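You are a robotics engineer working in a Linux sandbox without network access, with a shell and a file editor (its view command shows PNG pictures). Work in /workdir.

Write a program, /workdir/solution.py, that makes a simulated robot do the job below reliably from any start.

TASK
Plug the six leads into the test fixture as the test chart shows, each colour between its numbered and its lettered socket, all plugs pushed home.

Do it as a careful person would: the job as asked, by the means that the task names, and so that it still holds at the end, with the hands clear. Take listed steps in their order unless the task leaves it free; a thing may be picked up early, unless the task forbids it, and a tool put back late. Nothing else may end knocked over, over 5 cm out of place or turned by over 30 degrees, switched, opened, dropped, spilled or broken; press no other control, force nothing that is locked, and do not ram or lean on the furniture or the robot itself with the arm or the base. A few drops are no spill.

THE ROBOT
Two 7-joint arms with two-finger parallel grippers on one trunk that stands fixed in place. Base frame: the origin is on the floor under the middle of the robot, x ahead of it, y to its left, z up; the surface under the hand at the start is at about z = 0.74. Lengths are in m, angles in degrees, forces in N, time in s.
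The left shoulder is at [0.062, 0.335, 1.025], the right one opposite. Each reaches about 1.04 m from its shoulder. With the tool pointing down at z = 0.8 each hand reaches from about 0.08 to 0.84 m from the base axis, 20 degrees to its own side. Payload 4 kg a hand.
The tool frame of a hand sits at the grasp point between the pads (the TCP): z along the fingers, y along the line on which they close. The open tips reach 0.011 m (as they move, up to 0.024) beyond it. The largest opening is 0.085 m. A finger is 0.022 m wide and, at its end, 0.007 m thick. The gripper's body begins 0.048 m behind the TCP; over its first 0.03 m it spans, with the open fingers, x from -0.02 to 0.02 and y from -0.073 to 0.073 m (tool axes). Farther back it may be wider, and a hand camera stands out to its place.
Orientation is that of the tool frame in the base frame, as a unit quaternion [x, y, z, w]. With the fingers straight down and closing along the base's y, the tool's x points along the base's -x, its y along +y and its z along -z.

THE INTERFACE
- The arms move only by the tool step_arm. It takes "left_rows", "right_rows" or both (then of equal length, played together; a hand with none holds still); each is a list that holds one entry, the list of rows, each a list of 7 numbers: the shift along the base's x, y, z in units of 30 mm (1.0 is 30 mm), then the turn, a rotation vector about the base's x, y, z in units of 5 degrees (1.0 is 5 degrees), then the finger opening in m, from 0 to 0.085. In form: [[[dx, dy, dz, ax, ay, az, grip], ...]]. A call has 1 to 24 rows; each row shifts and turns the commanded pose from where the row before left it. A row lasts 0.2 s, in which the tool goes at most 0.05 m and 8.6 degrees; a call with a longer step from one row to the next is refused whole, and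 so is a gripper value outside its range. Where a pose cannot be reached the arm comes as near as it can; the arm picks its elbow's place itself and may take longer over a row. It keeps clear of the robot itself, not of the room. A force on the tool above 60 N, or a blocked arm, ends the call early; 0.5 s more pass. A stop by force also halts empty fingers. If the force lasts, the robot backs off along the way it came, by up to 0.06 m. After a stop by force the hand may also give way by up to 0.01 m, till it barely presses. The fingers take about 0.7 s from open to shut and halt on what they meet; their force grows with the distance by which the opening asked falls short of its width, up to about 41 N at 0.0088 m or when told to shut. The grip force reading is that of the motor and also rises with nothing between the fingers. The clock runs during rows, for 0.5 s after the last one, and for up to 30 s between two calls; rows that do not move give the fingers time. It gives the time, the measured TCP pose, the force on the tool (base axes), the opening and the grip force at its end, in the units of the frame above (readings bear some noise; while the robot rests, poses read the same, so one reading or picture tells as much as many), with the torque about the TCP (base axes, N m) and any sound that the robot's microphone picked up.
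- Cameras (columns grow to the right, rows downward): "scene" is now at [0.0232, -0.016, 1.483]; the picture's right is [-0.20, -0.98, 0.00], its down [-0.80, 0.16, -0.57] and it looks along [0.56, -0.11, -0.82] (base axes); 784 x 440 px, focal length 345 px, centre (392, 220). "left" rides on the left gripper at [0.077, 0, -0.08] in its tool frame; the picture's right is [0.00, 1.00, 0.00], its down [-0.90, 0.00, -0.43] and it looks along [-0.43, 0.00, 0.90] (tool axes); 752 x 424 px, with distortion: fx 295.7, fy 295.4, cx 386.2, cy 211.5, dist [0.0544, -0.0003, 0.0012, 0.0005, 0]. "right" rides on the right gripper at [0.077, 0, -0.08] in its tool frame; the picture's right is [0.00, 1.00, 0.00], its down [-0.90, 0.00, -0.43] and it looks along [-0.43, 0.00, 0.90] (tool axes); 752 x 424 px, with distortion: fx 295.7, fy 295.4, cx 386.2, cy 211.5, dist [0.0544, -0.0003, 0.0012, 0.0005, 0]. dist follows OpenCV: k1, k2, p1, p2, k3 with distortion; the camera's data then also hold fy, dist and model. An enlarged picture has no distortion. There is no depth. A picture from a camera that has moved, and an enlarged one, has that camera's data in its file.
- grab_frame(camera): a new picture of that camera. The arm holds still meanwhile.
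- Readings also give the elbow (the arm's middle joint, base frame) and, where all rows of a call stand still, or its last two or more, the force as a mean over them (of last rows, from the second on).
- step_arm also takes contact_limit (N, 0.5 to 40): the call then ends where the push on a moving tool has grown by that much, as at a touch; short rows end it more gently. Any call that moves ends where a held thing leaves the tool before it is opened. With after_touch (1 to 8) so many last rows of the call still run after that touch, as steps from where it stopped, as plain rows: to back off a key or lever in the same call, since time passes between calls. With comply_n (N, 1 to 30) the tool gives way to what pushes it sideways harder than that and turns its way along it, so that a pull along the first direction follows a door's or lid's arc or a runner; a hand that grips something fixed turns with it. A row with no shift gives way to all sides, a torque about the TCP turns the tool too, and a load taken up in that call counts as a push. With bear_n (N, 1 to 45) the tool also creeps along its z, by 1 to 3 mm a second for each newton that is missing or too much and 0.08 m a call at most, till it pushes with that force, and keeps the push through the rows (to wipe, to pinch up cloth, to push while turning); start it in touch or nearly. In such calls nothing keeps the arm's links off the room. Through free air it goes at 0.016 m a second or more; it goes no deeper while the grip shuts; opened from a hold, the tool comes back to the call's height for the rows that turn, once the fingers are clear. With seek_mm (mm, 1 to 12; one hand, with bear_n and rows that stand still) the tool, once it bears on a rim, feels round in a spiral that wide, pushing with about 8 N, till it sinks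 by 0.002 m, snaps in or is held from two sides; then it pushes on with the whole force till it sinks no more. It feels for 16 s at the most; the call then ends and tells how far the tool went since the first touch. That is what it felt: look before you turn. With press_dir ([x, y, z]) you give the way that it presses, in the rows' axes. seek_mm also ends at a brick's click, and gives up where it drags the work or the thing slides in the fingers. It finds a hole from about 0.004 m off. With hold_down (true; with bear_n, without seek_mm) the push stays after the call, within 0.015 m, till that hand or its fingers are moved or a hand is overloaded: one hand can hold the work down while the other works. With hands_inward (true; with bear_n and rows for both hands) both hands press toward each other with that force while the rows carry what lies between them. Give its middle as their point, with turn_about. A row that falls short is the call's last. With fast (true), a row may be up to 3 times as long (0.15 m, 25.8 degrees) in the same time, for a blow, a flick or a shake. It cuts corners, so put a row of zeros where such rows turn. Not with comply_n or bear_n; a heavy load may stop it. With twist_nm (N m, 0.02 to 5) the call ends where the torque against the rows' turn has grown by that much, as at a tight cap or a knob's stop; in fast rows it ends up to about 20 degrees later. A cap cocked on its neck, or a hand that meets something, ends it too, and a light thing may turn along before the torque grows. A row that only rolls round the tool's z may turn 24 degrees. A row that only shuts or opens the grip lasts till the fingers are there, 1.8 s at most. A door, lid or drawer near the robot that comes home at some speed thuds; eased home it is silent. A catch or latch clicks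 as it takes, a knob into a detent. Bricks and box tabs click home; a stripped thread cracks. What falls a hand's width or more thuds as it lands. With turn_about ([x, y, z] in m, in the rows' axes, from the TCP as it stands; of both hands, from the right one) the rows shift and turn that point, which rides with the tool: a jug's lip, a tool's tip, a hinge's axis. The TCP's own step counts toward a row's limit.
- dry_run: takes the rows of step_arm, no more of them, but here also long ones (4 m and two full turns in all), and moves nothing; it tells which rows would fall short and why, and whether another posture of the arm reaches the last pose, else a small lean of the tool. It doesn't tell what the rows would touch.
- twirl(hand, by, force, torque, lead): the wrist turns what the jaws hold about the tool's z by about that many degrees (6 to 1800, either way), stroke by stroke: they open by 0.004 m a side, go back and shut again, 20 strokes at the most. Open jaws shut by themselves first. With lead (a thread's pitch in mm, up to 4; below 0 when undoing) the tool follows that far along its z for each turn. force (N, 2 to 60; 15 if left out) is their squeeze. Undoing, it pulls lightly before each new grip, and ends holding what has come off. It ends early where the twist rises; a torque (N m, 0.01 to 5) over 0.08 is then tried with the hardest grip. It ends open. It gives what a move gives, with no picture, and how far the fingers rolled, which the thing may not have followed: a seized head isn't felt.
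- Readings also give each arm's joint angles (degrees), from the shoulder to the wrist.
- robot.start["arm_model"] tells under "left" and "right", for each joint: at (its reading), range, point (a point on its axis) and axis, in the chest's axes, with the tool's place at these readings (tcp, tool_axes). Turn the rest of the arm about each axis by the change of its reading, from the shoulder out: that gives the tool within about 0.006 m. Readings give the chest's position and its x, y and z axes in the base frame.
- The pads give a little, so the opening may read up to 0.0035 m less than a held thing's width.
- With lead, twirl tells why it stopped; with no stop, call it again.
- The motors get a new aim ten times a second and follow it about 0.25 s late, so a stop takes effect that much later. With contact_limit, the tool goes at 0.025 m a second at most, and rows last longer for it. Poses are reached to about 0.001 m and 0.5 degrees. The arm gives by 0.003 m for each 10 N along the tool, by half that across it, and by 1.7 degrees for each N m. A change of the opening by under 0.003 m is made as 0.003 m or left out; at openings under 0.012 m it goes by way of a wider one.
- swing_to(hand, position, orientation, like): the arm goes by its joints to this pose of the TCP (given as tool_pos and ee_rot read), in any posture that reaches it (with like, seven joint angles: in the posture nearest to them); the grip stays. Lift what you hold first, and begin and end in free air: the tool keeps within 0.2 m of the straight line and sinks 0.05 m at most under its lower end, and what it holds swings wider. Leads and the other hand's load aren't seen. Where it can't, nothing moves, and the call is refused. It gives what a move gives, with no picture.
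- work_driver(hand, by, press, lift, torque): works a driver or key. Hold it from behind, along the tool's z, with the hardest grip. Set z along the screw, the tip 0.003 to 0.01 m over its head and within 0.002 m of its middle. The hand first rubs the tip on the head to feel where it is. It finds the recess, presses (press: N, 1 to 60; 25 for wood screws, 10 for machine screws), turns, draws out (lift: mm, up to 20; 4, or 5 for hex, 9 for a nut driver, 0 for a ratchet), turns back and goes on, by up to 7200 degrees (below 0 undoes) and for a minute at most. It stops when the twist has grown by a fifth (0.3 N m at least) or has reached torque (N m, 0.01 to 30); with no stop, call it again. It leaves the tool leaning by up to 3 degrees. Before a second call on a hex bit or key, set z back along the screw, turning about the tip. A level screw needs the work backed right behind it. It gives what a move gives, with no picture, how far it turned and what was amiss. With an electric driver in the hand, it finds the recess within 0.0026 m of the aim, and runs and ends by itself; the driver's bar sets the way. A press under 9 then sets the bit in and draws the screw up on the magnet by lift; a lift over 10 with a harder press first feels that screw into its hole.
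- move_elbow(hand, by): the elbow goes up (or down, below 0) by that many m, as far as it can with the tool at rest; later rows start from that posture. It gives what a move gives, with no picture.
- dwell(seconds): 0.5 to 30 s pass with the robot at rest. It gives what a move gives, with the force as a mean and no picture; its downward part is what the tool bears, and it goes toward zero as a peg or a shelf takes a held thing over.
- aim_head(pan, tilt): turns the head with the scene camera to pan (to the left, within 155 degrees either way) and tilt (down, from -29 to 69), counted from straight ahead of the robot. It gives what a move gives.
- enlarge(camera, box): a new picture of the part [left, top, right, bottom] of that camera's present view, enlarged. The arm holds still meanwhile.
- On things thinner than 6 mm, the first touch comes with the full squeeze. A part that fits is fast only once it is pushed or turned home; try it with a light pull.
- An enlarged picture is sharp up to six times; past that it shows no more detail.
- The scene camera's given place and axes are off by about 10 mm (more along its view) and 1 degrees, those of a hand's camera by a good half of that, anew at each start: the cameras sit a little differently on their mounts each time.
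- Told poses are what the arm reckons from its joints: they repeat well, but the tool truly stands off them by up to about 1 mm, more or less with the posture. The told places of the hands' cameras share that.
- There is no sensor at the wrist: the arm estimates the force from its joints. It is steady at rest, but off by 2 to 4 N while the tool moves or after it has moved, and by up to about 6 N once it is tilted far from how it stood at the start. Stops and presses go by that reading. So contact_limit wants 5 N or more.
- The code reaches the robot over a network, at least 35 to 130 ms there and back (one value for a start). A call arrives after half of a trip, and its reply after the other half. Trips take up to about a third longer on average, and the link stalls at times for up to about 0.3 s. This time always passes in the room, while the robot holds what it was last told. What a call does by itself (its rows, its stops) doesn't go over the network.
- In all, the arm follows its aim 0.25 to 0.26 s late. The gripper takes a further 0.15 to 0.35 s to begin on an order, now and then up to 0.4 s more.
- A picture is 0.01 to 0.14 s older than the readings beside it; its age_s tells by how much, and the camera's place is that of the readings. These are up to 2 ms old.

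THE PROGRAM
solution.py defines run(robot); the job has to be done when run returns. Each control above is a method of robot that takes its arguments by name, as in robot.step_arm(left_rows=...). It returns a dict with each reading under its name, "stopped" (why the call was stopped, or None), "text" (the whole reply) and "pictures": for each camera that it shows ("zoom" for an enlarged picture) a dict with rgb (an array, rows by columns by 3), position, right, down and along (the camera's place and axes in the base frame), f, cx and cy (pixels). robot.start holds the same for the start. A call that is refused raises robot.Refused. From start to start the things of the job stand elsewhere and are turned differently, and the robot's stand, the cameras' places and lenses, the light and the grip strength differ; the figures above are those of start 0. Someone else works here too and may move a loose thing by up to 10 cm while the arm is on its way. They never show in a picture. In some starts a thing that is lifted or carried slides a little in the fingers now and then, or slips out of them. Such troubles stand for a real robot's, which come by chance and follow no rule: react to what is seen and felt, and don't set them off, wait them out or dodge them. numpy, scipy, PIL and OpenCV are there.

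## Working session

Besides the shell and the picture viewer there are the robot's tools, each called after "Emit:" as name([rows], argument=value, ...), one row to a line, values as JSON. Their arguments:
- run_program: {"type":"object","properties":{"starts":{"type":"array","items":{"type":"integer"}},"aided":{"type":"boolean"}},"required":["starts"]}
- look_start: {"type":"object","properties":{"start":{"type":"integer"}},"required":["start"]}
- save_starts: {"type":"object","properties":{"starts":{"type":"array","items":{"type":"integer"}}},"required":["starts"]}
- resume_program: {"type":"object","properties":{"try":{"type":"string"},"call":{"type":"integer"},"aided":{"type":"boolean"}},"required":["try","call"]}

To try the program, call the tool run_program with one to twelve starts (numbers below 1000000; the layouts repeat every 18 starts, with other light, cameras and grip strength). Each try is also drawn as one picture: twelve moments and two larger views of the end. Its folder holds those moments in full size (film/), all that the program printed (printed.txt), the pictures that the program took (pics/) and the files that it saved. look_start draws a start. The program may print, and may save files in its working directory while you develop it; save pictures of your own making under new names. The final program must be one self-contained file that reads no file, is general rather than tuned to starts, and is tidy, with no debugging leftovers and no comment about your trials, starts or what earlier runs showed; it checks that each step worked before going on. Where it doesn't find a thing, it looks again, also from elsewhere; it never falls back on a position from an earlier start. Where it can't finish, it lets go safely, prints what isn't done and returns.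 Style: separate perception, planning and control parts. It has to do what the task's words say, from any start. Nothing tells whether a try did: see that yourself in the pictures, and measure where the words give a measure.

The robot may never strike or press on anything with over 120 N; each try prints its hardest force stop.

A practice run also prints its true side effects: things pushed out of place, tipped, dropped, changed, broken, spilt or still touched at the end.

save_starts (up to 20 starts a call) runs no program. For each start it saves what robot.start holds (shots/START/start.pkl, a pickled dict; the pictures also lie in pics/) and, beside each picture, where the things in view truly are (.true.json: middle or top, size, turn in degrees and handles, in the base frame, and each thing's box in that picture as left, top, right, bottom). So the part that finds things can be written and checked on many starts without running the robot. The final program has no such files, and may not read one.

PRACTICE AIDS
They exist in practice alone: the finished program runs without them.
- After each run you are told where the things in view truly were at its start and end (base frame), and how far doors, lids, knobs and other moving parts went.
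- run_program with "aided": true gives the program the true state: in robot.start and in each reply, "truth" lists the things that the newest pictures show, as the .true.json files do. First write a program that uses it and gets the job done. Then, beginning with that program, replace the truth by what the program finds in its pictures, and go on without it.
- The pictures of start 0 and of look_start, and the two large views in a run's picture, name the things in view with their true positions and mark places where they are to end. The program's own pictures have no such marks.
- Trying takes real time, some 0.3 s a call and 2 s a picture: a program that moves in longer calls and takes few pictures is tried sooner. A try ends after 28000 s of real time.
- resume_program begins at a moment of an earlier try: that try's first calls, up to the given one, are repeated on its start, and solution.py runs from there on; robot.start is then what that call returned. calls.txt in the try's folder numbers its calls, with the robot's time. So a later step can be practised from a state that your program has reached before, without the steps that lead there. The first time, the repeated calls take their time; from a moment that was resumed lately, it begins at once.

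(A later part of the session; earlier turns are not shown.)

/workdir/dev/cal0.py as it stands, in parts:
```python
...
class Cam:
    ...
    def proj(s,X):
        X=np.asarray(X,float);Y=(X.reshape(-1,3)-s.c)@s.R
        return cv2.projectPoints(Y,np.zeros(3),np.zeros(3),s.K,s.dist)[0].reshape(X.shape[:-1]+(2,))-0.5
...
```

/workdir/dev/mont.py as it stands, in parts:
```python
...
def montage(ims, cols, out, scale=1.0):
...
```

```bash
cd /workdir; grep -v '^\.$' runs/004_start0/printed.txt | grep -v '^right_\|^chest\|^head' | cut -c1-330
```

```text
right want [ 0.4 -0.6  1. ] got [ 0.3999 -0.6007  0.9996] rot err [-0.34  0.   -0.11] F [0.1, -0.4, 2.7] open 0.0851 t 2.6 []
left want [0.547  0.2113 0.817 ] got [0.5472 0.212  0.8163] rot err [ 0.21 -0.3   0.09] F [-1.4, 0.4, 2.0] open 0.0347 t 4.7 []
left want [0.547  0.2113 0.797 ] got [0.547  0.2106 0.7971] rot err [-0.26  0.35 -0.42] F [-0.7, -0.1, 1.7] open 0.0347 t 5.5 []
left want [0.547  0.2113 0.767 ] got [0.5466 0.2109 0.7676] rot err [ 0.09 -0.08 -0.03] F [-0.9, 0.2, 2.6] open 0.0347 t 6.9 []
left want [0.547  0.2113 0.767 ] got [0.5476 0.212  0.7677] rot err [ 0.13 -0.09  0.56] F [-0.7, -1.0, 3.0] open 0.0347 t 7.7 []
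0.0193 40.7 [-0.9, -0.9, 2.8] 9.1
left want [0.547  0.2113 0.837 ] got [0.5467 0.211  0.8371] rot err [ 0.08  0.03 -0.03] F [-0.8, 0.0, -1.4] open 0.0193 t 10.4 []
{'name': 'red two-pin plug', 'centre': [0.554, 0.213, 0.816], 'size': [0.019, 0.013, 0.044], 'yaw': -78.0, 'tilt': 90, 'foot_top_z': [0.81, 0.823]}
left want [0.6645 0.0185 0.8307] got [0.6645 0.0191 0.8305] rot err [-0.44  0.17 -0.33] F [-1.9, 1.2, 0.8] open 0.0193 t 13.2 []
left want [0.69   0.0185 0.8107] got [0.69   0.0183 0.8104] rot err [0.17 0.06 0.32] F [-1.1, 2.2, 1.0] open 0.0193 t 14.7 []
left want [0.69   0.0185 0.8107] got [0.6902 0.0194 0.8114] rot err [ 0.24  0.06 -0.24] F [-1.3, 0.7, 0.2] open 0.0193 t 15.4 []
hole [0.724164 0.0185   0.7896  ] home [0.70449302 0.01851863 0.81068744]
{'name': 'red two-pin plug', 'centre': [0.698, 0.02, 0.791], 'size': [0.019, 0.013, 0.044], 'yaw': -89.0, 'tilt': 90, 'foot_top_z': [0.784, 0.797]}
0 [-12.1   0.4   0.6] [-2.2, -0.1, 0.5] [-0.05, -0.19, -0.05] [-0.001, 0.991, -0.002, 0.131] ([0.7, 0.02, 0.79], -89.0, 90) ["left joints allow a turn about the tool's z of: [50.0, -360.0]"]
1 [-10.1   0.3   0.2] [-2.2, -0.8, 1.6] [-0.04, -0.3, 0.1] [-0.001, 0.991, -0.002, 0.131] ([0.702, 0.019, 0.79], -90.0, 90) ["left joints allow a turn about the tool's z of: [50.0, -360.0]"]
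2 [-7.9  0.4  0.1] [0.3, -0.4, -0.3] [0.09, 0.7, -0.09] [-0.002, 0.992, -0.001, 0.128] ([0.704, 0.02, 0.789], -90.0, 91) ["left joints allow a turn about the tool's z of: [50.0, -350.0]"]
3 [-7.3  0.2  0. ] [-3.4, 0.9, -1.0] [-0.01, -0.17, -0.17] [-0.001, 0.992, -0.001, 0.127] ([0.705, 0.019, 0.79], -90.0, 91) ["left joints allow a turn about the tool's z of: [50.0, -350.0]"]
4 [-6.8  0.2  0. ] [-6.3, 0.6, 0.5] [0.02, -0.08, 0.0] [-0.001, 0.992, -0.001, 0.126] ([0.705, 0.019, 0.79], -90.0, 91) ["left joints allow a turn about the tool's z of: [40.0, -350.0]"]
5 [-5.9  0.3 -0.1] [-8.3, 0.6, 1.9] [0.22, 0.25, -0.02] [-0.001, 0.992, 0.0, 0.126] ([0.706, 0.02, 0.79], -90.0, 91) ["left joints allow a turn about the tool's z of: [40.0, -350.0]"]
6 [-4.3  0.3 -0.1] [-9.7, 1.6, 3.0] [0.1, -0.15, 0.0] [-0.001, 0.992, 0.0, 0.125] ([0.708, 0.02, 0.79], -90.0, 91) ["left joints allow a turn about the tool's z of: [40.0, -350.0]"]
7 [-3.8  0.2 -0.1] [-12.4, 1.9, 3.8] [0.22, -0.08, 0.16] [-0.001, 0.992, 0.001, 0.123] ([0.708, 0.02, 0.79], -90.0, 91) ["left joints allow a turn about the tool's z of: [40.0, -350.0]"]
8 [-3.2  0.3  0.2] [-13.9, 2.2, 4.2] [0.12, 0.0, 0.04] [0.0, 0.992, 0.001, 0.123] ([0.708, 0.02, 0.79], -90.0, 91) ["left joints allow a turn about the tool's z of: [40.0, -350.0]"]
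9 [-2.6  0.1  0.3] [-17.8, 4.0, 4.3] [0.08, 0.09, 0.12] [0.0, 0.993, 0.002, 0.121] ([0.709, 0.02, 0.79], -90.0, 90) ["left joints allow a turn about the tool's z of: [40.0, -350.0]"]
10 [-2.1  0.1  0.4] [-20.9, 4.2, 5.5] [0.16, 0.12, 0.18] [-0.001, 0.993, 0.002, 0.119] ([0.709, 0.02, 0.79], -90.0, 90) ["left joints allow a turn about the tool's z of: [40.0, -350.0]"]
11 [-1.5  0.3  0.4] [-25.0, 5.3, 6.3] [-0.11, 0.07, 0.11] [0.0, 0.993, 0.003, 0.118] ([0.71, 0.02, 0.79], -90.0, 90) ["left joints allow a turn about the tool's z of: [40.0, -350.0]"]
12 [ 2.3  0.3 -0.1] [-21.7, 3.4, 5.6] [0.1, -0.14, 0.14] [0.0, 0.993, 0.002, 0.119] ([0.714, 0.02, 0.79], -90.0, 90) ["left joints allow a turn about the tool's z of: [40.0, -350.0]", 'heard: snap']
13 [2.4 0.2 0. ] [-25.0, 4.7, 7.0] [0.12, -0.09, 0.14] [0.0, 0.993, 0.002, 0.117] ([0.714, 0.02, 0.79], -90.0, 90) ["left joints allow a turn about the tool's z of: [40.0, -350.0]"]
left want [0.7039 0.0187 0.8107] got [0.7063 0.0189 0.8101] rot err [-0.03 -0.05  0.07] F [-20.3, 4.6, 4.7] open 0.0187 t 33.7 []
clock: 35.3
left_tool_pos: [0.7064, 0.019, 0.8102]
left_ee_rot: [0.002, 0.992, 0.0, 0.129]
left_ft_force: [-2.5, 0.5, -0.2]
left_mean force: [-2.78, 0.44, -0.32]
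left_ft_torque: [-0.04, -0.43, -0.14]
left_opening: 0.0295
left_grip_force: 0.0
left_joint angles: [24.5, 59.7, -10.5, 55.4, 20.2, 53.6, 141.1]
left_elbow: [0.3921, 0.1851, 1.238]
left joints allow a turn about the tool's z of: [50.0, -360.0]
left want [0.696  0.019  0.8488] got [0.7048 0.0187 0.8501] rot err [ 0.34  1.55 -0.12] F [-0.2, 2.0, 0.0] open 0.0295 t 36.9 []
{'name': 'red two-pin plug', 'centre': [0.714, 0.02, 0.79], 'size': [0.019, 0.013, 0.044], 'yaw': -90.0, 'tilt': 91, 'foot_top_z': [0.783, 0.797]}
left want [0.6748 0.0187 0.9101] got [0.6747 0.0187 0.909 ] rot err [0.08 0.06 0.08] F [-0.8, 0.6, 0.3] open 0.0295 t 38.3 []
left want [0.5878 0.027  0.8173] got [0.5877 0.0276 0.8185] rot err [-0.09 -0.04 -0.07] F [-1.0, 0.2, 0.6] open 0.0347 t 39.8 []
left want [0.5878 0.027  0.7973] got [0.5884 0.0263 0.7964] rot err [-0.22 -0.05  0.02] F [-0.9, 0.9, 0.6] open 0.0347 t 40.5 []
left want [0.5878 0.027  0.7673] got [0.5875 0.027  0.768 ] rot err [-0.11 -0.04  0.04] F [-0.1, 0.8, 2.4] open 0.0347 t 41.7 []
left want [0.5878 0.027  0.7673] got [0.5876 0.0275 0.7676] rot err [ 0.25 -0.16 -0.01] F [0.1, -0.1, 1.7] open 0.0347 t 42.5 []
0.0128 40.8 [-0.6, 0.1, 3.4] 43.7
left want [0.5878 0.027  0.8373] got [0.5881 0.0263 0.8366] rot err [-0.11 -0.06  0.05] F [-0.8, -0.2, -1.5] open 0.0128 t 45.2 []
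{'name': 'white barrel plug', 'centre': [0.597, 0.028, 0.816], 'size': [0.013, 0.013, 0.042], 'yaw': -84.0, 'tilt': 89, 'foot_top_z': [0.809, 0.823]}
left want [ 0.6615 -0.1965  0.8309] got [ 0.6605 -0.1969  0.8305] rot err [ 0.11  0.15 -0.14] F [0.0, 1.0, -0.3] open 0.0128 t 48.2 []
left want [ 0.689  -0.1965  0.8109] got [ 0.6746 -0.1956  0.8202] rot err [ 0.13  0.28 -0.25] F [-0.2, -0.4, 1.4] open 0.0128 t 49.4 []
left want [ 0.689  -0.1965  0.8109] got [ 0.6779 -0.1945  0.8177] rot err [0.24 0.39 0.46] F [-1.9, -0.2, 0.5] open 0.0128 t 50.3 []
hole [ 0.723562 -0.1965    0.7896  ] home [ 0.70146495 -0.1964746   0.8109321 ]
{'name': 'white barrel plug', 'centre': [0.687, -0.194, 0.797], 'size': [0.013, 0.013, 0.042], 'yaw': -90.0, 'tilt': 91, 'foot_top_z': [0.79, 0.804]}
0 [-22.5   2.7   5.9] [-1.9, 0.2, 0.7] [-0.09, -0.16, 0.13] [0.005, 0.984, -0.003, 0.177] ([0.689, -0.193, 0.796], -91.0, 91) ["left joints allow a turn about the tool's z of: [40.0, -310.0]"]
1 [-20.5   2.9   6.4] [-2.0, 1.2, 1.5] [-0.11, -0.16, -0.09] [0.004, 0.984, -0.006, 0.176] ([0.691, -0.193, 0.796], -91.0, 91) ["left joints allow a turn about the tool's z of: [40.0, -310.0]"]
2 [-19.3   3.6   6.1] [-1.3, -0.1, 1.6] [-0.02, -0.04, 0.05] [0.005, 0.984, -0.007, 0.176] ([0.692, -0.192, 0.796], -91.0, 91) ["left joints allow a turn about the tool's z of: [0.0, 0.0]"]
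3 [-19.3   3.5   6.3] [-1.3, -0.2, 1.6] [-0.03, -0.02, 0.04] [0.005, 0.984, -0.007, 0.177] ([0.692, -0.192, 0.796], -91.0, 91) ['left hand out of reach, approached as far as the arm can: row 1 (row 1: joint 4 at its end (1 is at the shoulder); short by 0.004 m and 0.0 degrees)', "left joints allow a turn about the tool's z of: [
4 [-17.4   4.3   6. ] [-1.2, -1.8, 1.4] [0.36, -0.22, 0.04] [0.004, 0.984, -0.007, 0.177] ([0.694, -0.192, 0.796], -91.0, 91) ["left joints allow a turn about the tool's z of: [40.0, -310.0]"]
5 [-15.6   5.1   6.8] [-1.3, 0.6, 0.3] [-0.25, -0.16, 0.04] [0.005, 0.984, -0.008, 0.179] ([0.696, -0.191, 0.797], -91.0, 91) ["left joints allow a turn about the tool's z of: [40.0, -310.0]"]
6 [-14.5   5.4   6. ] [-1.7, -0.7, 0.1] [0.19, -0.36, 0.18] [0.005, 0.984, -0.009, 0.179] ([0.697, -0.191, 0.796], -91.0, 91) ["left joints allow a turn about the tool's z of: [0.0, 0.0]"]
7 [-14.4   5.4   6.1] [-1.6, -0.8, 0.1] [0.2, -0.37, 0.18] [0.005, 0.984, -0.009, 0.179] ([0.697, -0.191, 0.796], -91.0, 91) ['left hand out of reach, approached as far as the arm can: row 1 (row 1: joint 4 at its end (1 is at the shoulder); short by 0.004 m and 0.0 degrees)', "left joints allow a turn about the tool's z of: [40
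8 [-12.6   5.8   6.2] [-1.2, 0.3, 1.7] [-0.04, -0.07, 0.0] [0.004, 0.983, -0.009, 0.182] ([0.699, -0.19, 0.796], -91.0, 91) ["left joints allow a turn about the tool's z of: [40.0, -300.0]"]
9 [-11.6   6.    6. ] [-1.5, 0.7, 1.0] [-0.08, -0.19, 0.03] [0.004, 0.983, -0.01, 0.182] ([0.7, -0.19, 0.796], -91.0, 91) ["left joints allow a turn about the tool's z of: [30.0, -310.0]"]
10 [-9.8  7.   6.6] [-0.6, -0.3, -0.2] [-0.07, -0.25, 0.0] [0.004, 0.983, -0.01, 0.184] ([0.702, -0.189, 0.796], -91.0, 92) ["left joints allow a turn about the tool's z of: [0.0, 0.0]"]
11 [-9.9  7.   6.4] [-0.6, -0.4, -0.2] [-0.07, -0.21, 0.0] [0.004, 0.983, -0.01, 0.183] ([0.702, -0.189, 0.796], -91.0, 92) ['left hand out of reach, approached as far as the arm can: row 1 (row 1: joint 4 at its end (1 is at the shoulder); short by 0.004 m and 0.0 degrees)', "left joints allow a turn about the tool's z of: [40.
12 [-8.   7.9  6. ] [-1.2, 1.0, 0.3] [-0.3, 0.01, 0.08] [0.004, 0.983, -0.011, 0.184] ([0.704, -0.189, 0.796], -91.0, 92) ["left joints allow a turn about the tool's z of: [40.0, -300.0]"]
13 [-8.   7.7  5.7] [-2.7, 1.0, 0.2] [-0.33, 0.04, 0.05] [0.004, 0.983, -0.011, 0.184] ([0.704, -0.189, 0.796], -91.0, 92) ["left joints allow a turn about the tool's z of: [30.0, -300.0]"]
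left want [ 0.6905 -0.1888  0.8166] got [ 0.6935 -0.1888  0.8167] rot err [1.16 1.2  0.51] F [-3.2, 0.7, 0.2] open 0.0128 t 68.8 []
clock: 70.1
left_tool_pos: [0.6947, -0.1883, 0.8168]
left_ee_rot: [0.005, 0.983, -0.012, 0.185]
left_ft_force: [-2.1, 0.0, 0.6]
left_mean force: [-2.55, 0.47, 0.87]
left_ft_torque: [-0.07, -0.15, -0.14]
left_opening: 0.0295
left_grip_force: 0.0
left_joint angles: [44.2, 83.1, -1.0, 1.6, 14.9, 79.1, 135.6]
left_elbow: [0.363, 0.0419, 1.0759]
left joints allow a turn about the tool's z of: [40.0, -310.0]
left want [ 0.681  -0.1883  0.8544] got [ 0.6829 -0.187   0.8464] rot err [ 0.68  0.62 -0.04] F [-1.9, 0.1, -0.2] open 0.0295 t 72.2 []
{'name': 'white barrel plug', 'centre': [0.678, -0.182, 0.749], 'size': [0.013, 0.013, 0.042], 'yaw': -113.0, 'tilt': 79, 'foot_top_z': [0.738, 0.759]}
left want [ 0.6529 -0.187   0.9064] got [ 0.6529 -0.1871  0.9064] rot err [ 0.21  0.28 -0.01] F [-0.7, 1.0, -1.1] open 0.0295 t 73.7 []
```

```bash
cd /workdir
python3 - <<'E'
import pickle,sys,cv2
sys.path.insert(0,'dev');from mont import montage
D={d['tag']:d for d in pickle.load(open('runs/004_start0/data.pkl','rb'))}
def im(t):
    i=D[t]['pic']['rgb'][...,::-1].copy();cv2.putText(i,t,(3,18),0,0.7,(0,255,255),2);return i
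montage([im(t) for t in ['adown','aprez','ap13','bdown','blift','bprez']],3,'dev/m2.png')
montage([im(t) for t in ['ahover','apre','aafter','bafter']],2,'dev/m3.png')
print(D['ap12']['read'].keys())
E
```

```text
dict_keys(['stopped', 'text', 'clock', 'left_tool_pos', 'left_ee_rot', 'left_ft_force', 'left_mean force', 'left_ft_torque', 'left_opening', 'left_grip_force', 'left_joint angles', 'left_elbow', 'right_tool_pos', 'right_ee_rot', 'right_ft_force', 'right_mean force', 'right_ft_torque', 'right_opening', 'right_grip_force', 'right_joint angles', 'right_elbow', "left joints allow a turn about the tool's z of", 'chest position', 'chest axes', 'head pan, tilt', 'heard'])
```

View /workdir/dev/m2.png

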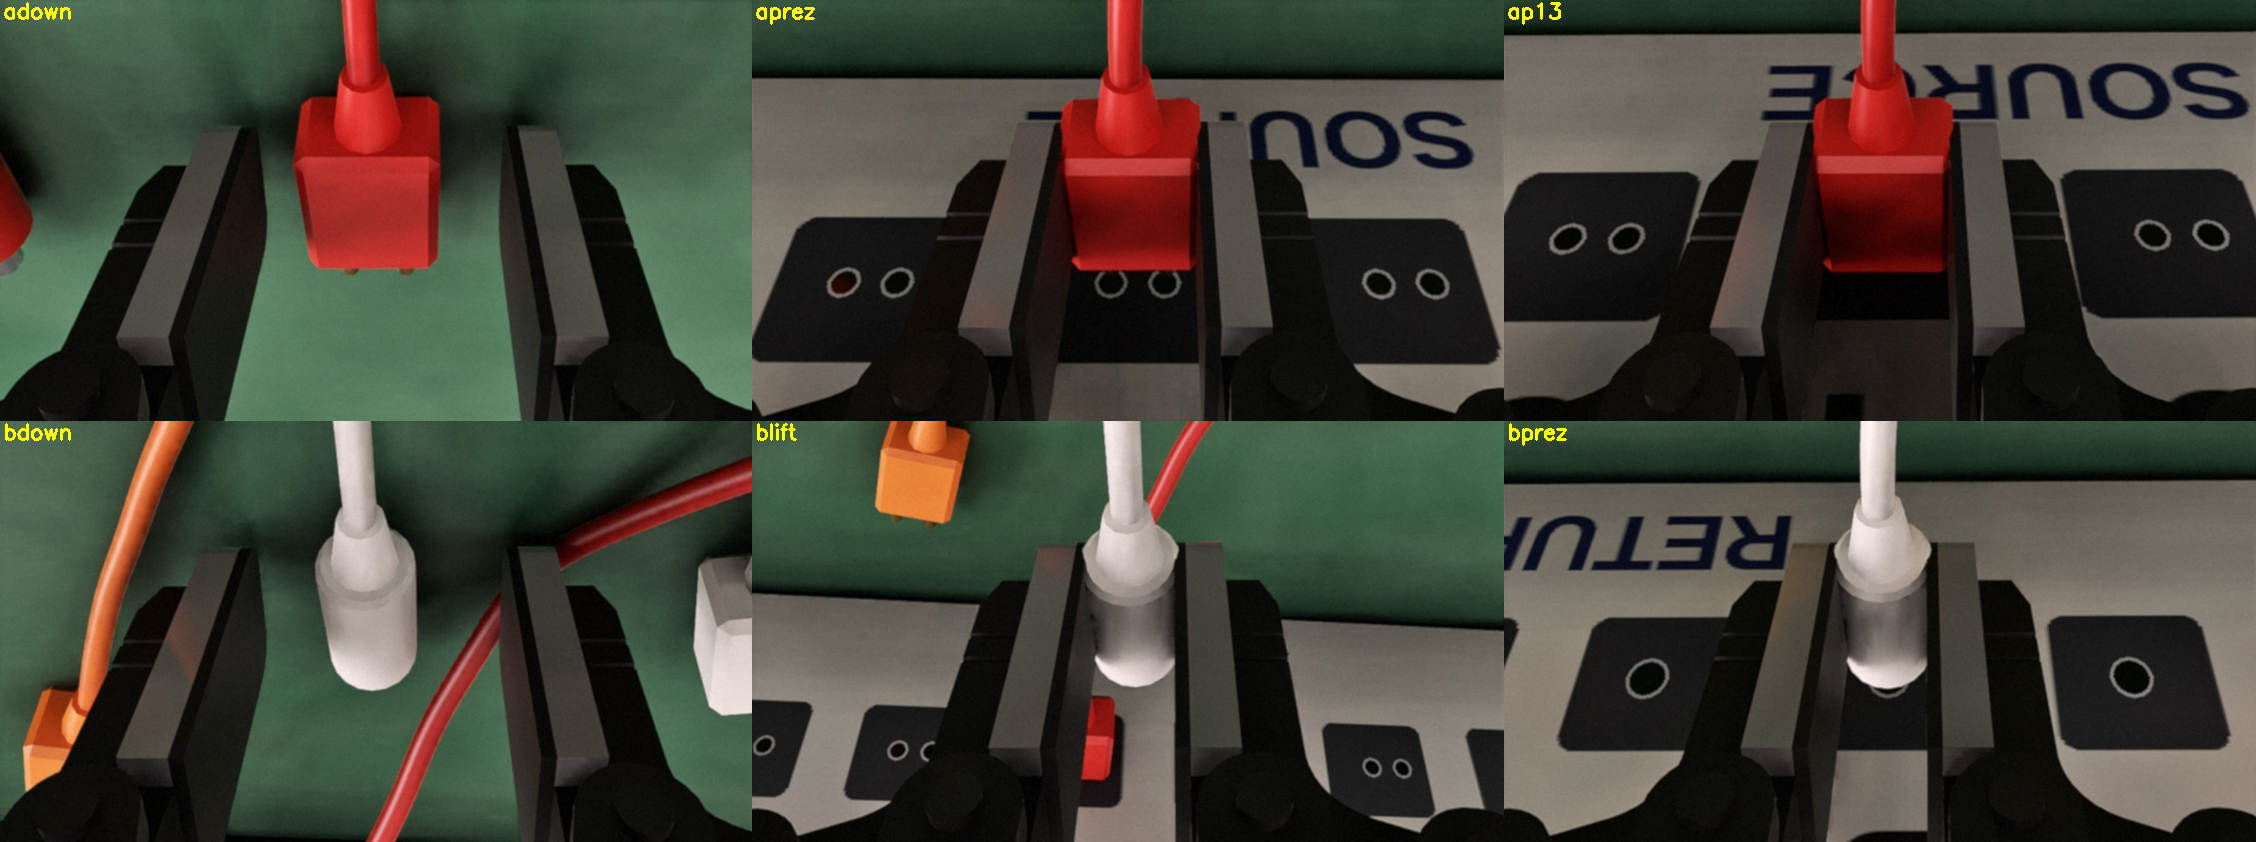

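View /workdir/dev/m3.png

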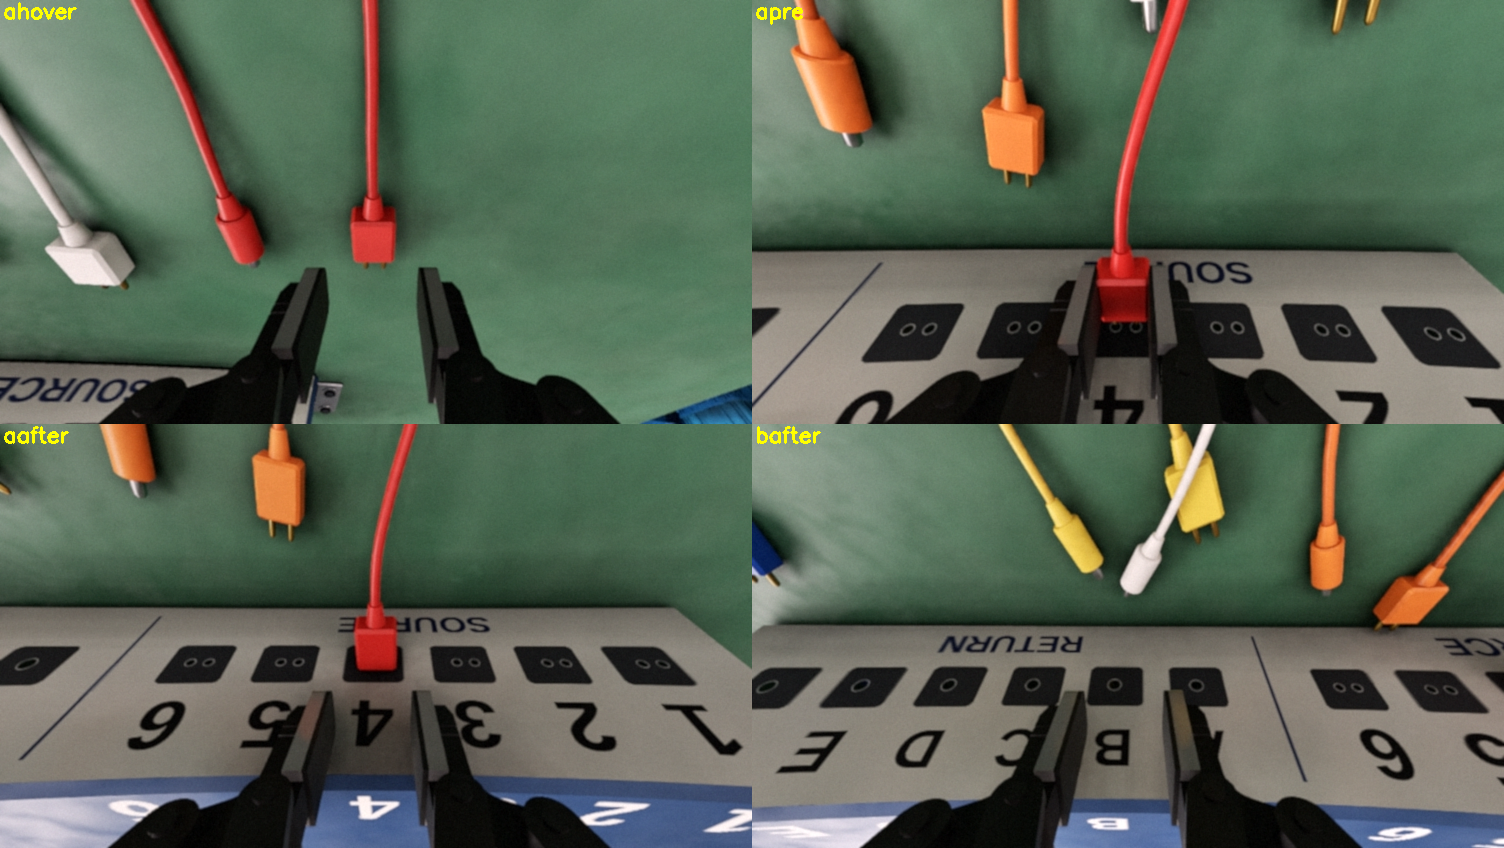

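View /workdir/runs/004_start0/film.png

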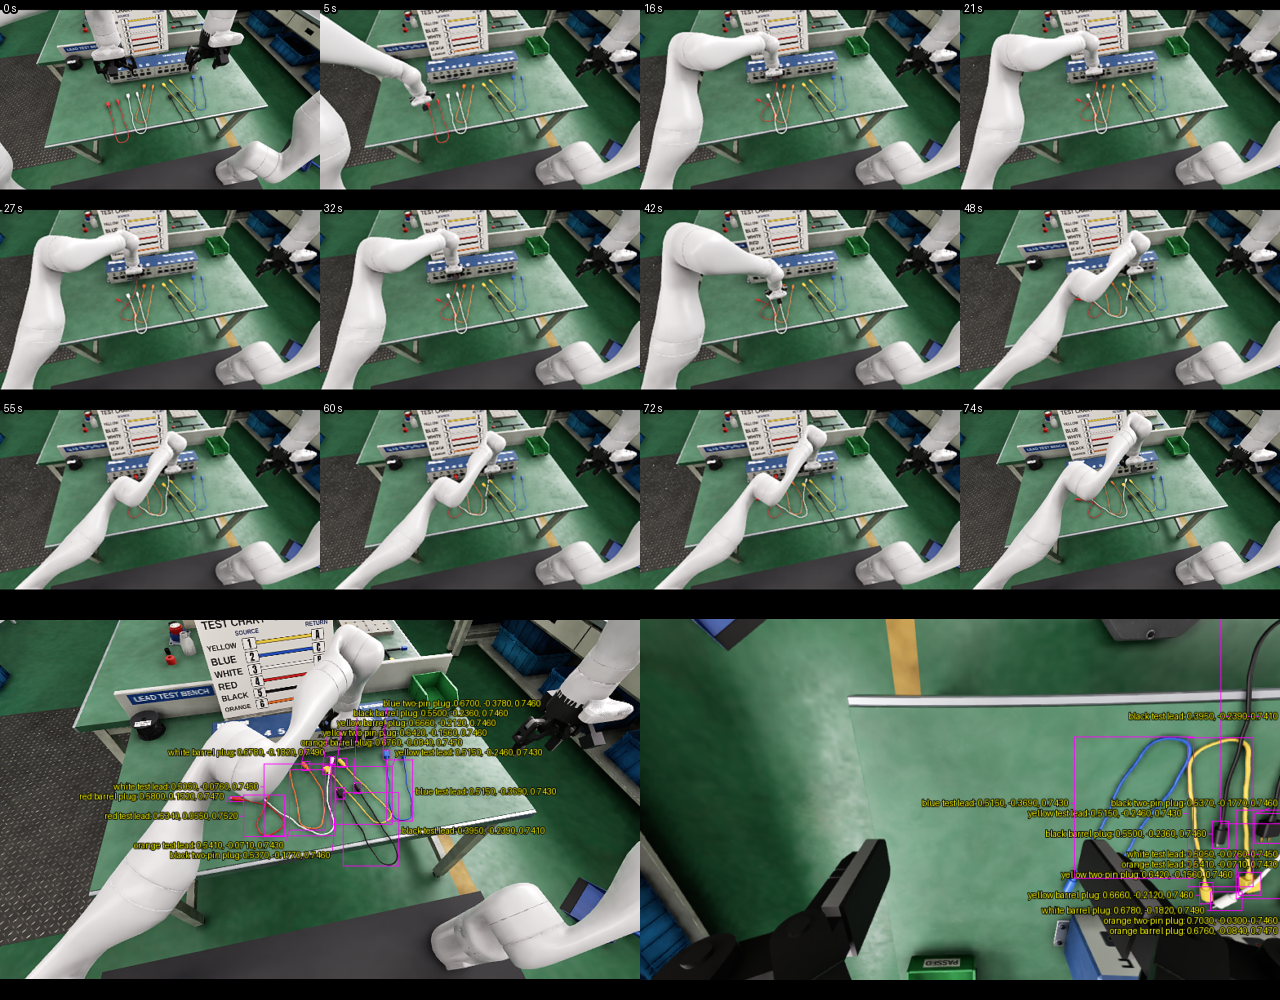

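```bash
cd /workdir; cat > dev/base.py <<'E'
import pickle
import numpy as np, cv2
from scipy.spatial.transform import Rotation as Rot
DOWN=np.array([[-1.,0,0],[0,1,0],[0,0,-1]])
def log(*a): print(*a,file=open('log.txt','a'))
def ori(yaw=0,pitch=0):
    return Rot.from_euler('z',yaw,degrees=True).as_matrix()@Rot.from_euler('y',-pitch,degrees=True).as_matrix()@DOWN
def extra(rep): return [l for l in rep['text'].split('\n') if not l.startswith(('left_','right_','chest','head','clock','left joints','right joints'))]
class Arm:
    def __init__(s,robot,name):
        s.r=robot;s.n=name;s.take(robot.start);s.sync();s.g=min(0.085,robot.start[name+'_opening'])
    def sync(s): s.p=s.mp.copy();s.R=s.mR.copy()
    def take(s,rep):
        s.rep=rep;s.mp=np.array(rep[s.n+'_tool_pos']);s.mR=Rot.from_quat(rep[s.n+'_ee_rot']).as_matrix();s.F=rep[s.n+'_ft_force']
    def rows(s,rows,**k):
        rep=s.r.step_arm(**{s.n+'_rows':[[list(map(float,r)) for r in rows]]},**k);s.take(rep);return rep
    def go(s,p,R=None,g=None,v=0.04,w=8,**k):
        R=s.R if R is None else R
        if g is not None:s.g=g
        d=np.array(p)-s.p;rv=Rot.from_matrix(R@s.R.T).as_rotvec(degrees=True)
        n=max(1,int(np.ceil(max(np.linalg.norm(d)/v,np.linalg.norm(rv)/w))))
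        row=list(d/n/0.03)+list(rv/n/5)+[s.g];s.p=np.array(p,float);s.R=R
        while n>0:
            rep=s.rows([row]*min(n,24),**k);n-=24
            if rep['stopped'] or 'out of reach' in rep['text']:s.sync();break
        s.err=(np.round((s.mp-p)*1000,1),np.round(Rot.from_matrix(s.mR@R.T).as_rotvec(degrees=True),2))
        return rep
def save(name,o): pickle.dump(o,open(name+'.pkl','wb'))
E
cat dev/base.py > solution.py; cat >> solution.py <<'E'
def run(robot):
    L=Arm(robot,'left');R=Arm(robot,'right')
    rep=robot.swing_to(hand='right',position=[0.4,-0.55,1.0],orientation=list(Rot.from_matrix(ori(-70,0)).as_quat()),like=[-32,15,0,100,0,65,140]);R.take(rep);R.sync();log(rep['right_joint angles'],R.mp,extra(rep),rep['clock'])
    for rows in ([[3,0,-8,0,0,0,0.03],[0,0,0,0,0,-12,0.03],[0,0,0,0,0,-4,0.03],[0,0,0,0,0,-4,0.03]],[[3,0,-8,0,0,0,0.03],[0,0,0,0,0,50,0.03]],[[3,0,-8,0,0,0,0.03],[10,-5,0,0,0,0,0.03]]):
        rep=robot.dry_run(left_rows=[rows]);log({k:v for k,v in rep.items() if k!='truth'})
    T={t['name']:t for t in robot.start['truth']}
    for name,y,pin,pitch in [('red two-pin plug',0.22,0.0105,12),('white barrel plug',-0.04,0.0085,20)]:
        t=T[name];yaw=t['yaw']+90;h=np.array([np.cos(np.radians(yaw)),np.sin(np.radians(yaw)),0])
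        A=L if 'two' in name else R
        if A is R: L.go([0.4,0.55,1.0],ori(70,0));pitch=12
        body=np.r_[t['centre'][:2],0.7465]-h*(0.001 if 'two' in name else 0)
        Rg=ori(yaw,pitch);tip=body-0.004*h;tip[2]=0.741+0.011*np.sin(np.radians(pitch))
        p=tip-Rg[:,2]*0.024
        A.go(p+[0,0,0.12],Rg,g=0.03);log(A.err);A.go(p,Rg,v=0.015);log(A.err)
        A.g=0;rep=A.rows([[0]*7]);log(rep[A.n+'_opening'],A.F)
        rel=A.mR.T@(body-A.mp);rel[1]=0
        A.go(p+[0,0,0.07],Rg,v=0.02)
        Ri=ori(-0.16,pitch);hole=np.array([0.7238+0.0028*y,-0.1115+y,0.7896]);touch=hole-[0.013+pin,0,0]-Ri@rel
        A.go(touch+[-0.03,0,0.02],Ri,v=0.025);log(A.err);A.go(touch-[0.004,0,0],Ri,v=0.01);log(A.err)
        A.go(A.p,Ri);log('rest',A.err)
        for dy,dz in [(0,0),(1,0),(-1,0),(2,0),(-2,0),(3,0),(-3,0),(0,1),(0,-1),(0,2),(0,-2),(0,3),(0,-3),(0,7),(0,0)]:
            o=np.array([0,dy,dz])*1e-3
            A.go(touch+o-[0.004,0,0],Ri,v=0.005);e=A.err[0];F0=np.array(A.F)
            rep=A.go(touch+o+[0.008,0,0],Ri,v=0.002)
            log((dy,dz),'pre',e,'at',np.round((A.mp-touch)*1000,1),A.err[1],np.round(A.F-F0,1),extra(rep))
            A.go(touch+o-[0.004,0,0],Ri,v=0.005)
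        A.go(touch+[-0.001,0.002,0.0025],Ri,v=0.005)
        t0=A.rep['clock']
        rep=A.rows([[0]*7]*6,bear_n=35,seek_mm=5,press_dir=[1,0,0]);log('seek',np.round((A.mp-touch)*1000,1),A.F,extra(rep),rep['stopped'],rep['clock']-t0)
        rep=A.rows([[0]*7]*2);log('after',np.round((A.mp-touch)*1000,1),A.F,extra(rep))
        A.sync();A.g=0.03;A.rows([[0]*6+[0.03]]);log('open',np.round((A.mp-touch)*1000,1),A.F)
        A.go(A.mp-0.04*Ri[:,2],Ri,v=0.01);log(A.err)
        A.go(A.mp+[-0.03,0,0.06],Ri,v=0.02)
E
```

```text
(no output)
```

Emit:
run_program(starts=[0], aided=true)

```text
start 0: the program ran to its end; ended at 176 s after 121 calls; force stops 0; side effects: none; picture: runs/005_start0/film.png
truly, at the start (base frame, m): red test lead middle [0.412, 0.153, 0.742]; red two-pin plug middle [0.555, 0.213, 0.746], turned -78.0 degrees; red barrel plug middle [0.566, 0.154, 0.746], turned -78.0 degrees; white test lead middle [0.445, 0.043, 0.744]; white two-pin plug middle [0.597, 0.088, 0.746], turned -86.0 degrees; white barrel plug middle [0.597, 0.028, 0.747], turned -84.0 degrees; orange test lead middle [0.504, -0.007, 0.743]; orange two-pin plug middle [0.657, -0.025, 0.746], turned -103.0 degrees; orange barrel plug middle [0.64, -0.082, 0.746], turned -108.0 degrees; yellow test lead middle [0.515, -0.246, 0.743]; yellow two-pin plug middle [0.642, -0.156, 0.746], turned -66.0 degrees; yellow barrel plug middle [0.666, -0.212, 0.746], turned -66.0 degrees; black test lead middle [0.395, -0.239, 0.741]; black two-pin plug middle [0.537, -0.177, 0.746], turned -77.0 degrees; black barrel plug middle [0.55, -0.236, 0.746], turned -77.0 degrees; blue test lead middle [0.515, -0.369, 0.743]
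truly, at the end (base frame, m): red test lead middle [0.523, 0.135, 0.753]; red two-pin plug middle [0.714, 0.11, 0.79], turned -90.0 degrees; red barrel plug middle [0.578, 0.151, 0.747], turned -38.0 degrees; white test lead middle [0.519, -0.058, 0.753]; white two-pin plug middle [0.593, 0.088, 0.746], turned -75.0 degrees; white barrel plug middle [0.713, -0.15, 0.79], turned -90.0 degrees; orange test lead middle [0.54, -0.042, 0.743]; orange two-pin plug middle [0.69, -0.031, 0.746], turned -109.0 degrees; orange barrel plug middle [0.689, -0.09, 0.747], turned -94.0 degrees; yellow test lead middle [0.515, -0.246, 0.743]; yellow two-pin plug middle [0.642, -0.156, 0.746], turned -66.0 degrees; yellow barrel plug middle [0.666, -0.212, 0.746], turned -66.0 degrees; black test lead middle [0.395, -0.239, 0.741]; black two-pin plug middle [0.537, -0.177, 0.746], turned -77.0 degrees; black barrel plug middle [0.55, -0.236, 0.746], turned -77.0 degrees; blue test lead middle [0.515, -0.369, 0.743]
```

```bash
cd /workdir; cat runs/005_start0/log.txt | cut -c1-700
```

```text
[-34.4, 15.7, -1.6, 96.7, 0.4, 67.5, 142.8] [ 0.3991 -0.5502  1.    ] [] 4.6
{'stopped': None, 'text': 'left hand would fall short: row 3, 4 (row 3: joint 7 at its end (1 is at the shoulder); short by 0.002 m and 7.0 degrees; another posture of the arm reaches the last pose)', 'left hand would fall short': 'row 3, 4 (row 3: joint 7 at its end (1 is at the shoulder); short by 0.002 m and 7.0 degrees; another posture of the arm reaches the last pose)', 'pictures': {}}
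{'stopped': None, 'text': 'every row is in reach', 'every row is in reach': '', 'pictures': {}}
{'stopped': None, 'text': 'left hand would fall short: row 2 (row 2: joint 4 at its end (1 is at the shoulder); short by 0.158 m and 0.0 degrees; no clear posture reaches the last pose from here)', 'left hand would fall short': 'row 2 (row 2: joint 4 at its end (1 is at the shoulder); short by 0.158 m and 0.0 degrees; no clear posture reaches the last pose from here)', 'pictures': {}}
(array([ 0.1,  0.6, -0.1]), array([-0.25,  0.08,  0.21]))
(array([ 0.4, -0.1,  0. ]), array([-0.23, -0.03,  0.1 ]))
0.0193 [-0.9, -0.4, 1.7]
(array([-0.2, -0.2, -0.1]), array([-0.1 , -0.29,  0.03]))
(array([0.2, 0.6, 0.2]), array([-0.09,  0.07, -0.08]))
rest (array([0. , 0.7, 0.3]), array([-0.09,  0.07, -0.08]))
(0, 0) pre [0.1 0.6 0.4] at [4.3 0.4 0.5] [ 0.02  0.52 -0.07] [-7.4 -0.3  2. ] []
(1, 0) pre [-0.5  0.3  0.2] at [4.3 0.8 0.6] [ 0.02  0.52 -0.07] [-9.4  1.8  1.5] []
(-1, 0) pre [-0.2 -0.   0.4] at [4.5 0.3 0.7] [0.11 0.52 0.17] [-8.6  1.5  2.6] []
(2, 0) pre [-0.1  0.2  0.4] at [4.2 1.  0.6] [-0.09  0.41 -0.08] [-9.4  0.6  1.6] []
(-2, 0) pre [-0.6  0.1 -0.4] at [ 1.4 -2.2  0. ] [ 0.04  0.75 -0.18] [-12.7   3.7   2.1] []
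(3, 0) pre [-0.8  0.3  0.3] at [1.3 2.7 0. ] [ 0.14  0.86 -0.06] [-11.3   3.3   3.7] []
(-3, 0) pre [-1.1  0.1  0.1] at [ 1.4 -3.6 -0.4] [ 0.14  0.86 -0.06] [-12.3   2.    4.1] []
(0, 1) pre [-0.5  0.7  0.5] at [3.6 0.4 0.7] [ 0.02  0.64 -0.07] [-6.9  2.5  0.6] []
(0, -1) pre [-0.8  0.5  0.2] at [4.4 0.5 0.2] [0.01 0.29 0.05] [-9.1  1.4  3. ] []
(0, 2) pre [-1.1 -0.   0.3] at [3.5 0.5 1. ] [ 0.02  0.64 -0.07] [-8.5 -0.1  1. ] []
(0, -2) pre [-1.2  0.6 -0.3] at [ 1.5 -0.1 -2.2] [ 0.14  0.75 -0.06] [-10.8   2.6   1.4] []
(0, 3) pre [-1.3  0.4  0.4] at [1.4 0.2 2.9] [ 0.14  0.75 -0.06] [-11.9   2.2   3.6] []
(0, -3) pre [-1.5  0.7  0. ] at [ 1.4 -0.3 -3. ] [ 0.14  0.75 -0.06] [-12.5   2.3   3.9] []
(0, 7) pre [-1.3  0.3  0.2] at [ 1.5 -0.2  6.9] [ 0.14  0.64 -0.06] [-12.6   4.    6.4] []
(0, 0) pre [-1.6  0.3 -0.3] at [3.4 0.3 0.5] [ 0.02  0.41 -0.07] [-6.6  1.   1. ] []
seek [14.6  0.7  0.7] [-2.2, -0.6, -1.0] ['the left tool went since the first touch: [0.0132, -0.0015, -0.0023]', 'heard: snap', 'stopped in row 6 (left hand): it sank and bears again, or is held from two sides; the commanded pose is now the measured one'] stopped in row 6 (left hand): it sank and bears again, or is held from two sides; the commanded pose is now the measured one 7.6000000000000085
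after [14.6  0.7  0.7] [-2.4, -0.3, -1.0] []
open [14.6  0.8  0.8] [-1.6, 0.5, -0.6]
(array([ 0.5, -0. , -0.2]), array([0.13, 0.07, 0.06]))
(array([ 0.3,  0.5, -0.7]), array([-0.27, -0.2 , -0.04]))
(array([ 0. ,  0.3, -0.6]), array([-0.03, -0.3 , -0.13]))
0.0131 [0.3, 0.8, 2.0]
(array([-0.3,  1.2, -0.6]), array([ 0.24, -0.05,  0.07]))
(array([0.4, 1.5, 0.2]), array([ 0.25, -0.06, -0.04]))
rest (array([ 0.1,  1. , -0.5]), array([ 0.25, -0.06, -0.04]))
(0, 0) pre [ 0.2  1.  -0.4] at [4.9 0.9 0.8] [ 0.14  0.18 -0.06] [-6.9 -3.2  4.9] []
(1, 0) pre [0.5 1.1 0.2] at [5.  0.9 0.7] [ 0.04  0.18 -0.18] [-9.4 -2.5  3.9] []
(-1, 0) pre [ 0.2  0.6 -0.1] at [4.9 0.7 0.6] [ 0.25  0.07 -0.04] [-8.8 -0.2  5.2] []
(2, 0) pre [-0.8  1.1 -0.3] at [4.8 1.1 0.7] [-0.08  0.07 -0.19] [-6.9 -4.3  6. ] []
(-2, 0) pre [-0.8  1.2  0.3] at [4.4 0.8 0.5] [0.34 0.07 0.2 ] [-7.3  0.2  2.4] []
(3, 0) pre [0.  1.3 0.4] at [4.7 1.3 0.8] [-0.07  0.18 -0.31] [-7.1 -2.6  4.3] []
(-3, 0) pre [-0.4  0.7  0.4] at [4.4 0.7 0.6] [0.33 0.07 0.31] [-8.8  1.1  4.6] []
(0, 1) pre [-0.4  1.5  0.3] at [4.4 0.8 0.7] [ 0.14  0.29 -0.06] [-8.7 -1.7  1.3] []
(0, -1) pre [-0.7  1.4 -0.2] at [ 4.4  0.8 -0.8] [ 0.14  0.18 -0.06] [-6.6 -1.4  1.4] []
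(0, 2) pre [-0.4  0.4  0.7] at [4.2 1.1 0.3] [ 0.14  0.41 -0.06] [-8.3 -1.1 -1.1] []
(0, -2) pre [-0.9  1.3 -0. ] at [ 4.4  0.8 -1.1] [ 0.14  0.07 -0.06] [-9.1 -2.3  3. ] []
(0, 3) pre [-0.9  1.4  0.6] at [4.2 0.7 0.3] [ 0.14  0.52 -0.06] [-4.2 -1.3  0.7] []
(0, -3) pre [-1.   0.6  0.1] at [ 1.4  1.3 -2.2] [ 0.02  0.41 -0.07] [-13.7  -2.3   2.8] []
(0, 7) pre [-1.4  1.1  0.6] at [1.  1.2 6.4] [0.01 0.64 0.05] [-12.1  -1.8   5.8] []
(0, 0) pre [-1.4  1.1 -0.5] at [4.1 1.  0.2] [0.13 0.18 0.06] [-6.4 -1.8  0.5] []
seek [16.6  1.6  0.1] [-2.7, -0.4, 3.0] ['the right tool went since the first touch: [0.0148, -0.0014, -0.0012]', 'heard: snap', 'stopped in row 6 (right hand): it sank and bears again, or is held from two sides; the commanded pose is now the measured one'] stopped in row 6 (right hand): it sank and bears again, or is held from two sides; the commanded pose is now the measured one 4.400000000000006
after [16.5  1.6  0.1] [-4.2, -1.8, 5.6] []
open [16.5  1.4 -0.4] [-2.0, -1.6, 3.1]
(array([ 0.7, -0.5, -0.4]), array([-0.1 ,  0.29,  0.03]))
```

Emit:
save_starts(starts=[18,19,20,21,22,23,24,25,26,27,28,29,30,31,32,33,34,35])

```text
shots/18: start.pkl, pics/000_scene.true.json, pics/000_right.true.json, pics/000_left.true.json
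shots/19: start.pkl, pics/000_scene.true.json, pics/000_right.true.json, pics/000_left.true.json
shots/20: start.pkl, pics/000_scene.true.json, pics/000_right.true.json, pics/000_left.true.json
shots/21: start.pkl, pics/000_scene.true.json, pics/000_right.true.json, pics/000_left.true.json
shots/22: start.pkl, pics/000_scene.true.json, pics/000_right.true.json, pics/000_left.true.json
shots/23: start.pkl, pics/000_scene.true.json, pics/000_right.true.json, pics/000_left.true.json
shots/24: start.pkl, pics/000_scene.true.json, pics/000_right.true.json, pics/000_left.true.json
shots/25: start.pkl, pics/000_scene.true.json, pics/000_right.true.json, pics/000_left.true.json
shots/26: start.pkl, pics/000_scene.true.json, pics/000_right.true.json, pics/000_left.true.json
shots/27: start.pkl, pics/000_scene.true.json, pics/000_right.true.json, pics/000_left.true.json
shots/28: start.pkl, pics/000_scene.true.json, pics/000_right.true.json, pics/000_left.true.json
shots/29: start.pkl, pics/000_scene.true.json, pics/000_right.true.json, pics/000_left.true.json
shots/30: start.pkl, pics/000_scene.true.json, pics/000_right.true.json, pics/000_left.true.json
shots/31: start.pkl, pics/000_scene.true.json, pics/000_right.true.json, pics/000_left.true.json
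shots/32: start.pkl, pics/000_scene.true.json, pics/000_right.true.json, pics/000_left.true.json
shots/33: start.pkl, pics/000_scene.true.json, pics/000_right.true.json, pics/000_left.true.json
shots/34: start.pkl, pics/000_scene.true.json, pics/000_right.true.json, pics/000_left.true.json
shots/35: start.pkl, pics/000_scene.true.json, pics/000_right.true.json, pics/000_left.true.json
```

```bash
cd /workdir; df -h . | tail -1
cat > dev/look.py <<'E'
from cal0 import Cam,montage,pickle,cv2,np
import json
def top(c,y0,z=0.7465,res=0.0015):
    xs=np.arange(0.74,0.36,-res);ys=np.arange(y0+0.38,y0-0.38,-res);Y,X=np.meshgrid(ys,xs)
    uv=c.proj(np.stack([X,Y,0*X+z],-1)).astype(np.float32);return cv2.remap(c.rgb[...,::-1].copy(),uv[...,0],uv[...,1],cv2.INTER_LINEAR)
rows=[]
for s in range(36):
    st=pickle.load(open(f'shots/{s}/start.pkl','rb'));th=json.load(open(f'shots/{s}/pics/000_scene.true.json'))['things']
    pl=[t for t in th if 'plug' in t['name']];y0=np.mean([t['centre'][1] for t in pl])-0.06
    if s<18: print(s,round(y0,2),'z',min(t['foot_top_z'][0] for t in pl),[(t['name'],t['foot_top_z'],t['tilt']) for t in pl if t['foot_top_z'][1]>0.7545],'yaw',min(t['yaw'] for t in pl)+90,max(t['yaw'] for t in pl)+90)
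    for c in ['left','right','scene']:
        im=top(Cam(st['pictures'][c]),y0);px=im[100:].reshape(-1,3);px=px[px.sum(1)>100];m=np.median(px,0)[::-1]
        cv2.putText(im,f'{s}{c}',(3,240),0,0.6,(0,255,255),2);rows.append((s,c,m,np.percentile(px[:,2],90),im))
for c in ['left','right','scene']:
    M=np.array([r[2] for r in rows if r[1]==c]);print(c,'G',M[:,1].min(),M[:,1].max(),'R/G',np.percentile(M[:,0]/M[:,1],[0,50,100]),'B/G',np.percentile(M[:,2]/M[:,1],[0,50,100]))
sel=[]
for key in (lambda r:r[2][1],lambda r:r[2][0]/r[2][2],lambda r:r[3]):
    q=sorted(rows,key=key);sel+=q[:2]+q[-3:]
montage([r[4] for r in sel],3,'dev/m1.png')
E
python3 dev/look.py
```

```text
/dev/vda        252G  1.7G   80G   3% /
0 -0.1 z 0.74 [] yaw -18.0 24.0
1 -0.02 z 0.74 [] yaw -22.0 10.0
2 0.02 z 0.74 [] yaw -7.0 23.0
3 0.09 z 0.74 [] yaw -29.0 31.0
4 0.06 z 0.74 [] yaw -19.0 8.0
5 0.01 z 0.74 [] yaw -24.0 18.0
6 -0.06 z 0.74 [] yaw -6.0 18.0
7 -0.0 z 0.74 [] yaw -14.0 16.0
8 -0.09 z 0.74 [] yaw -15.0 23.0
9 0.09 z 0.74 [] yaw -34.0 29.0
10 -0.05 z 0.74 [] yaw -20.0 37.0
11 -0.1 z 0.74 [] yaw -26.0 8.0
12 0.0 z 0.74 [] yaw -17.0 29.0
13 -0.03 z 0.74 [] yaw -26.0 27.0
14 -0.02 z 0.74 [] yaw -14.0 17.0
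15 -0.05 z 0.74 [] yaw -32.0 15.0
16 0.13 z 0.74 [] yaw -9.0 23.0
17 0.01 z 0.74 [] yaw -7.0 18.0
left G 101.0 181.0 R/G [0.6077 0.718  0.789 ] B/G [0.694  0.7769 0.8187]
right G 107.0 184.0 R/G [0.6014 0.6848 0.7589] B/G [0.6923 0.7554 0.8261]
scene G 102.0 170.0 R/G [0.6316 0.692  0.7742] B/G [0.6822 0.7674 0.8246]
```

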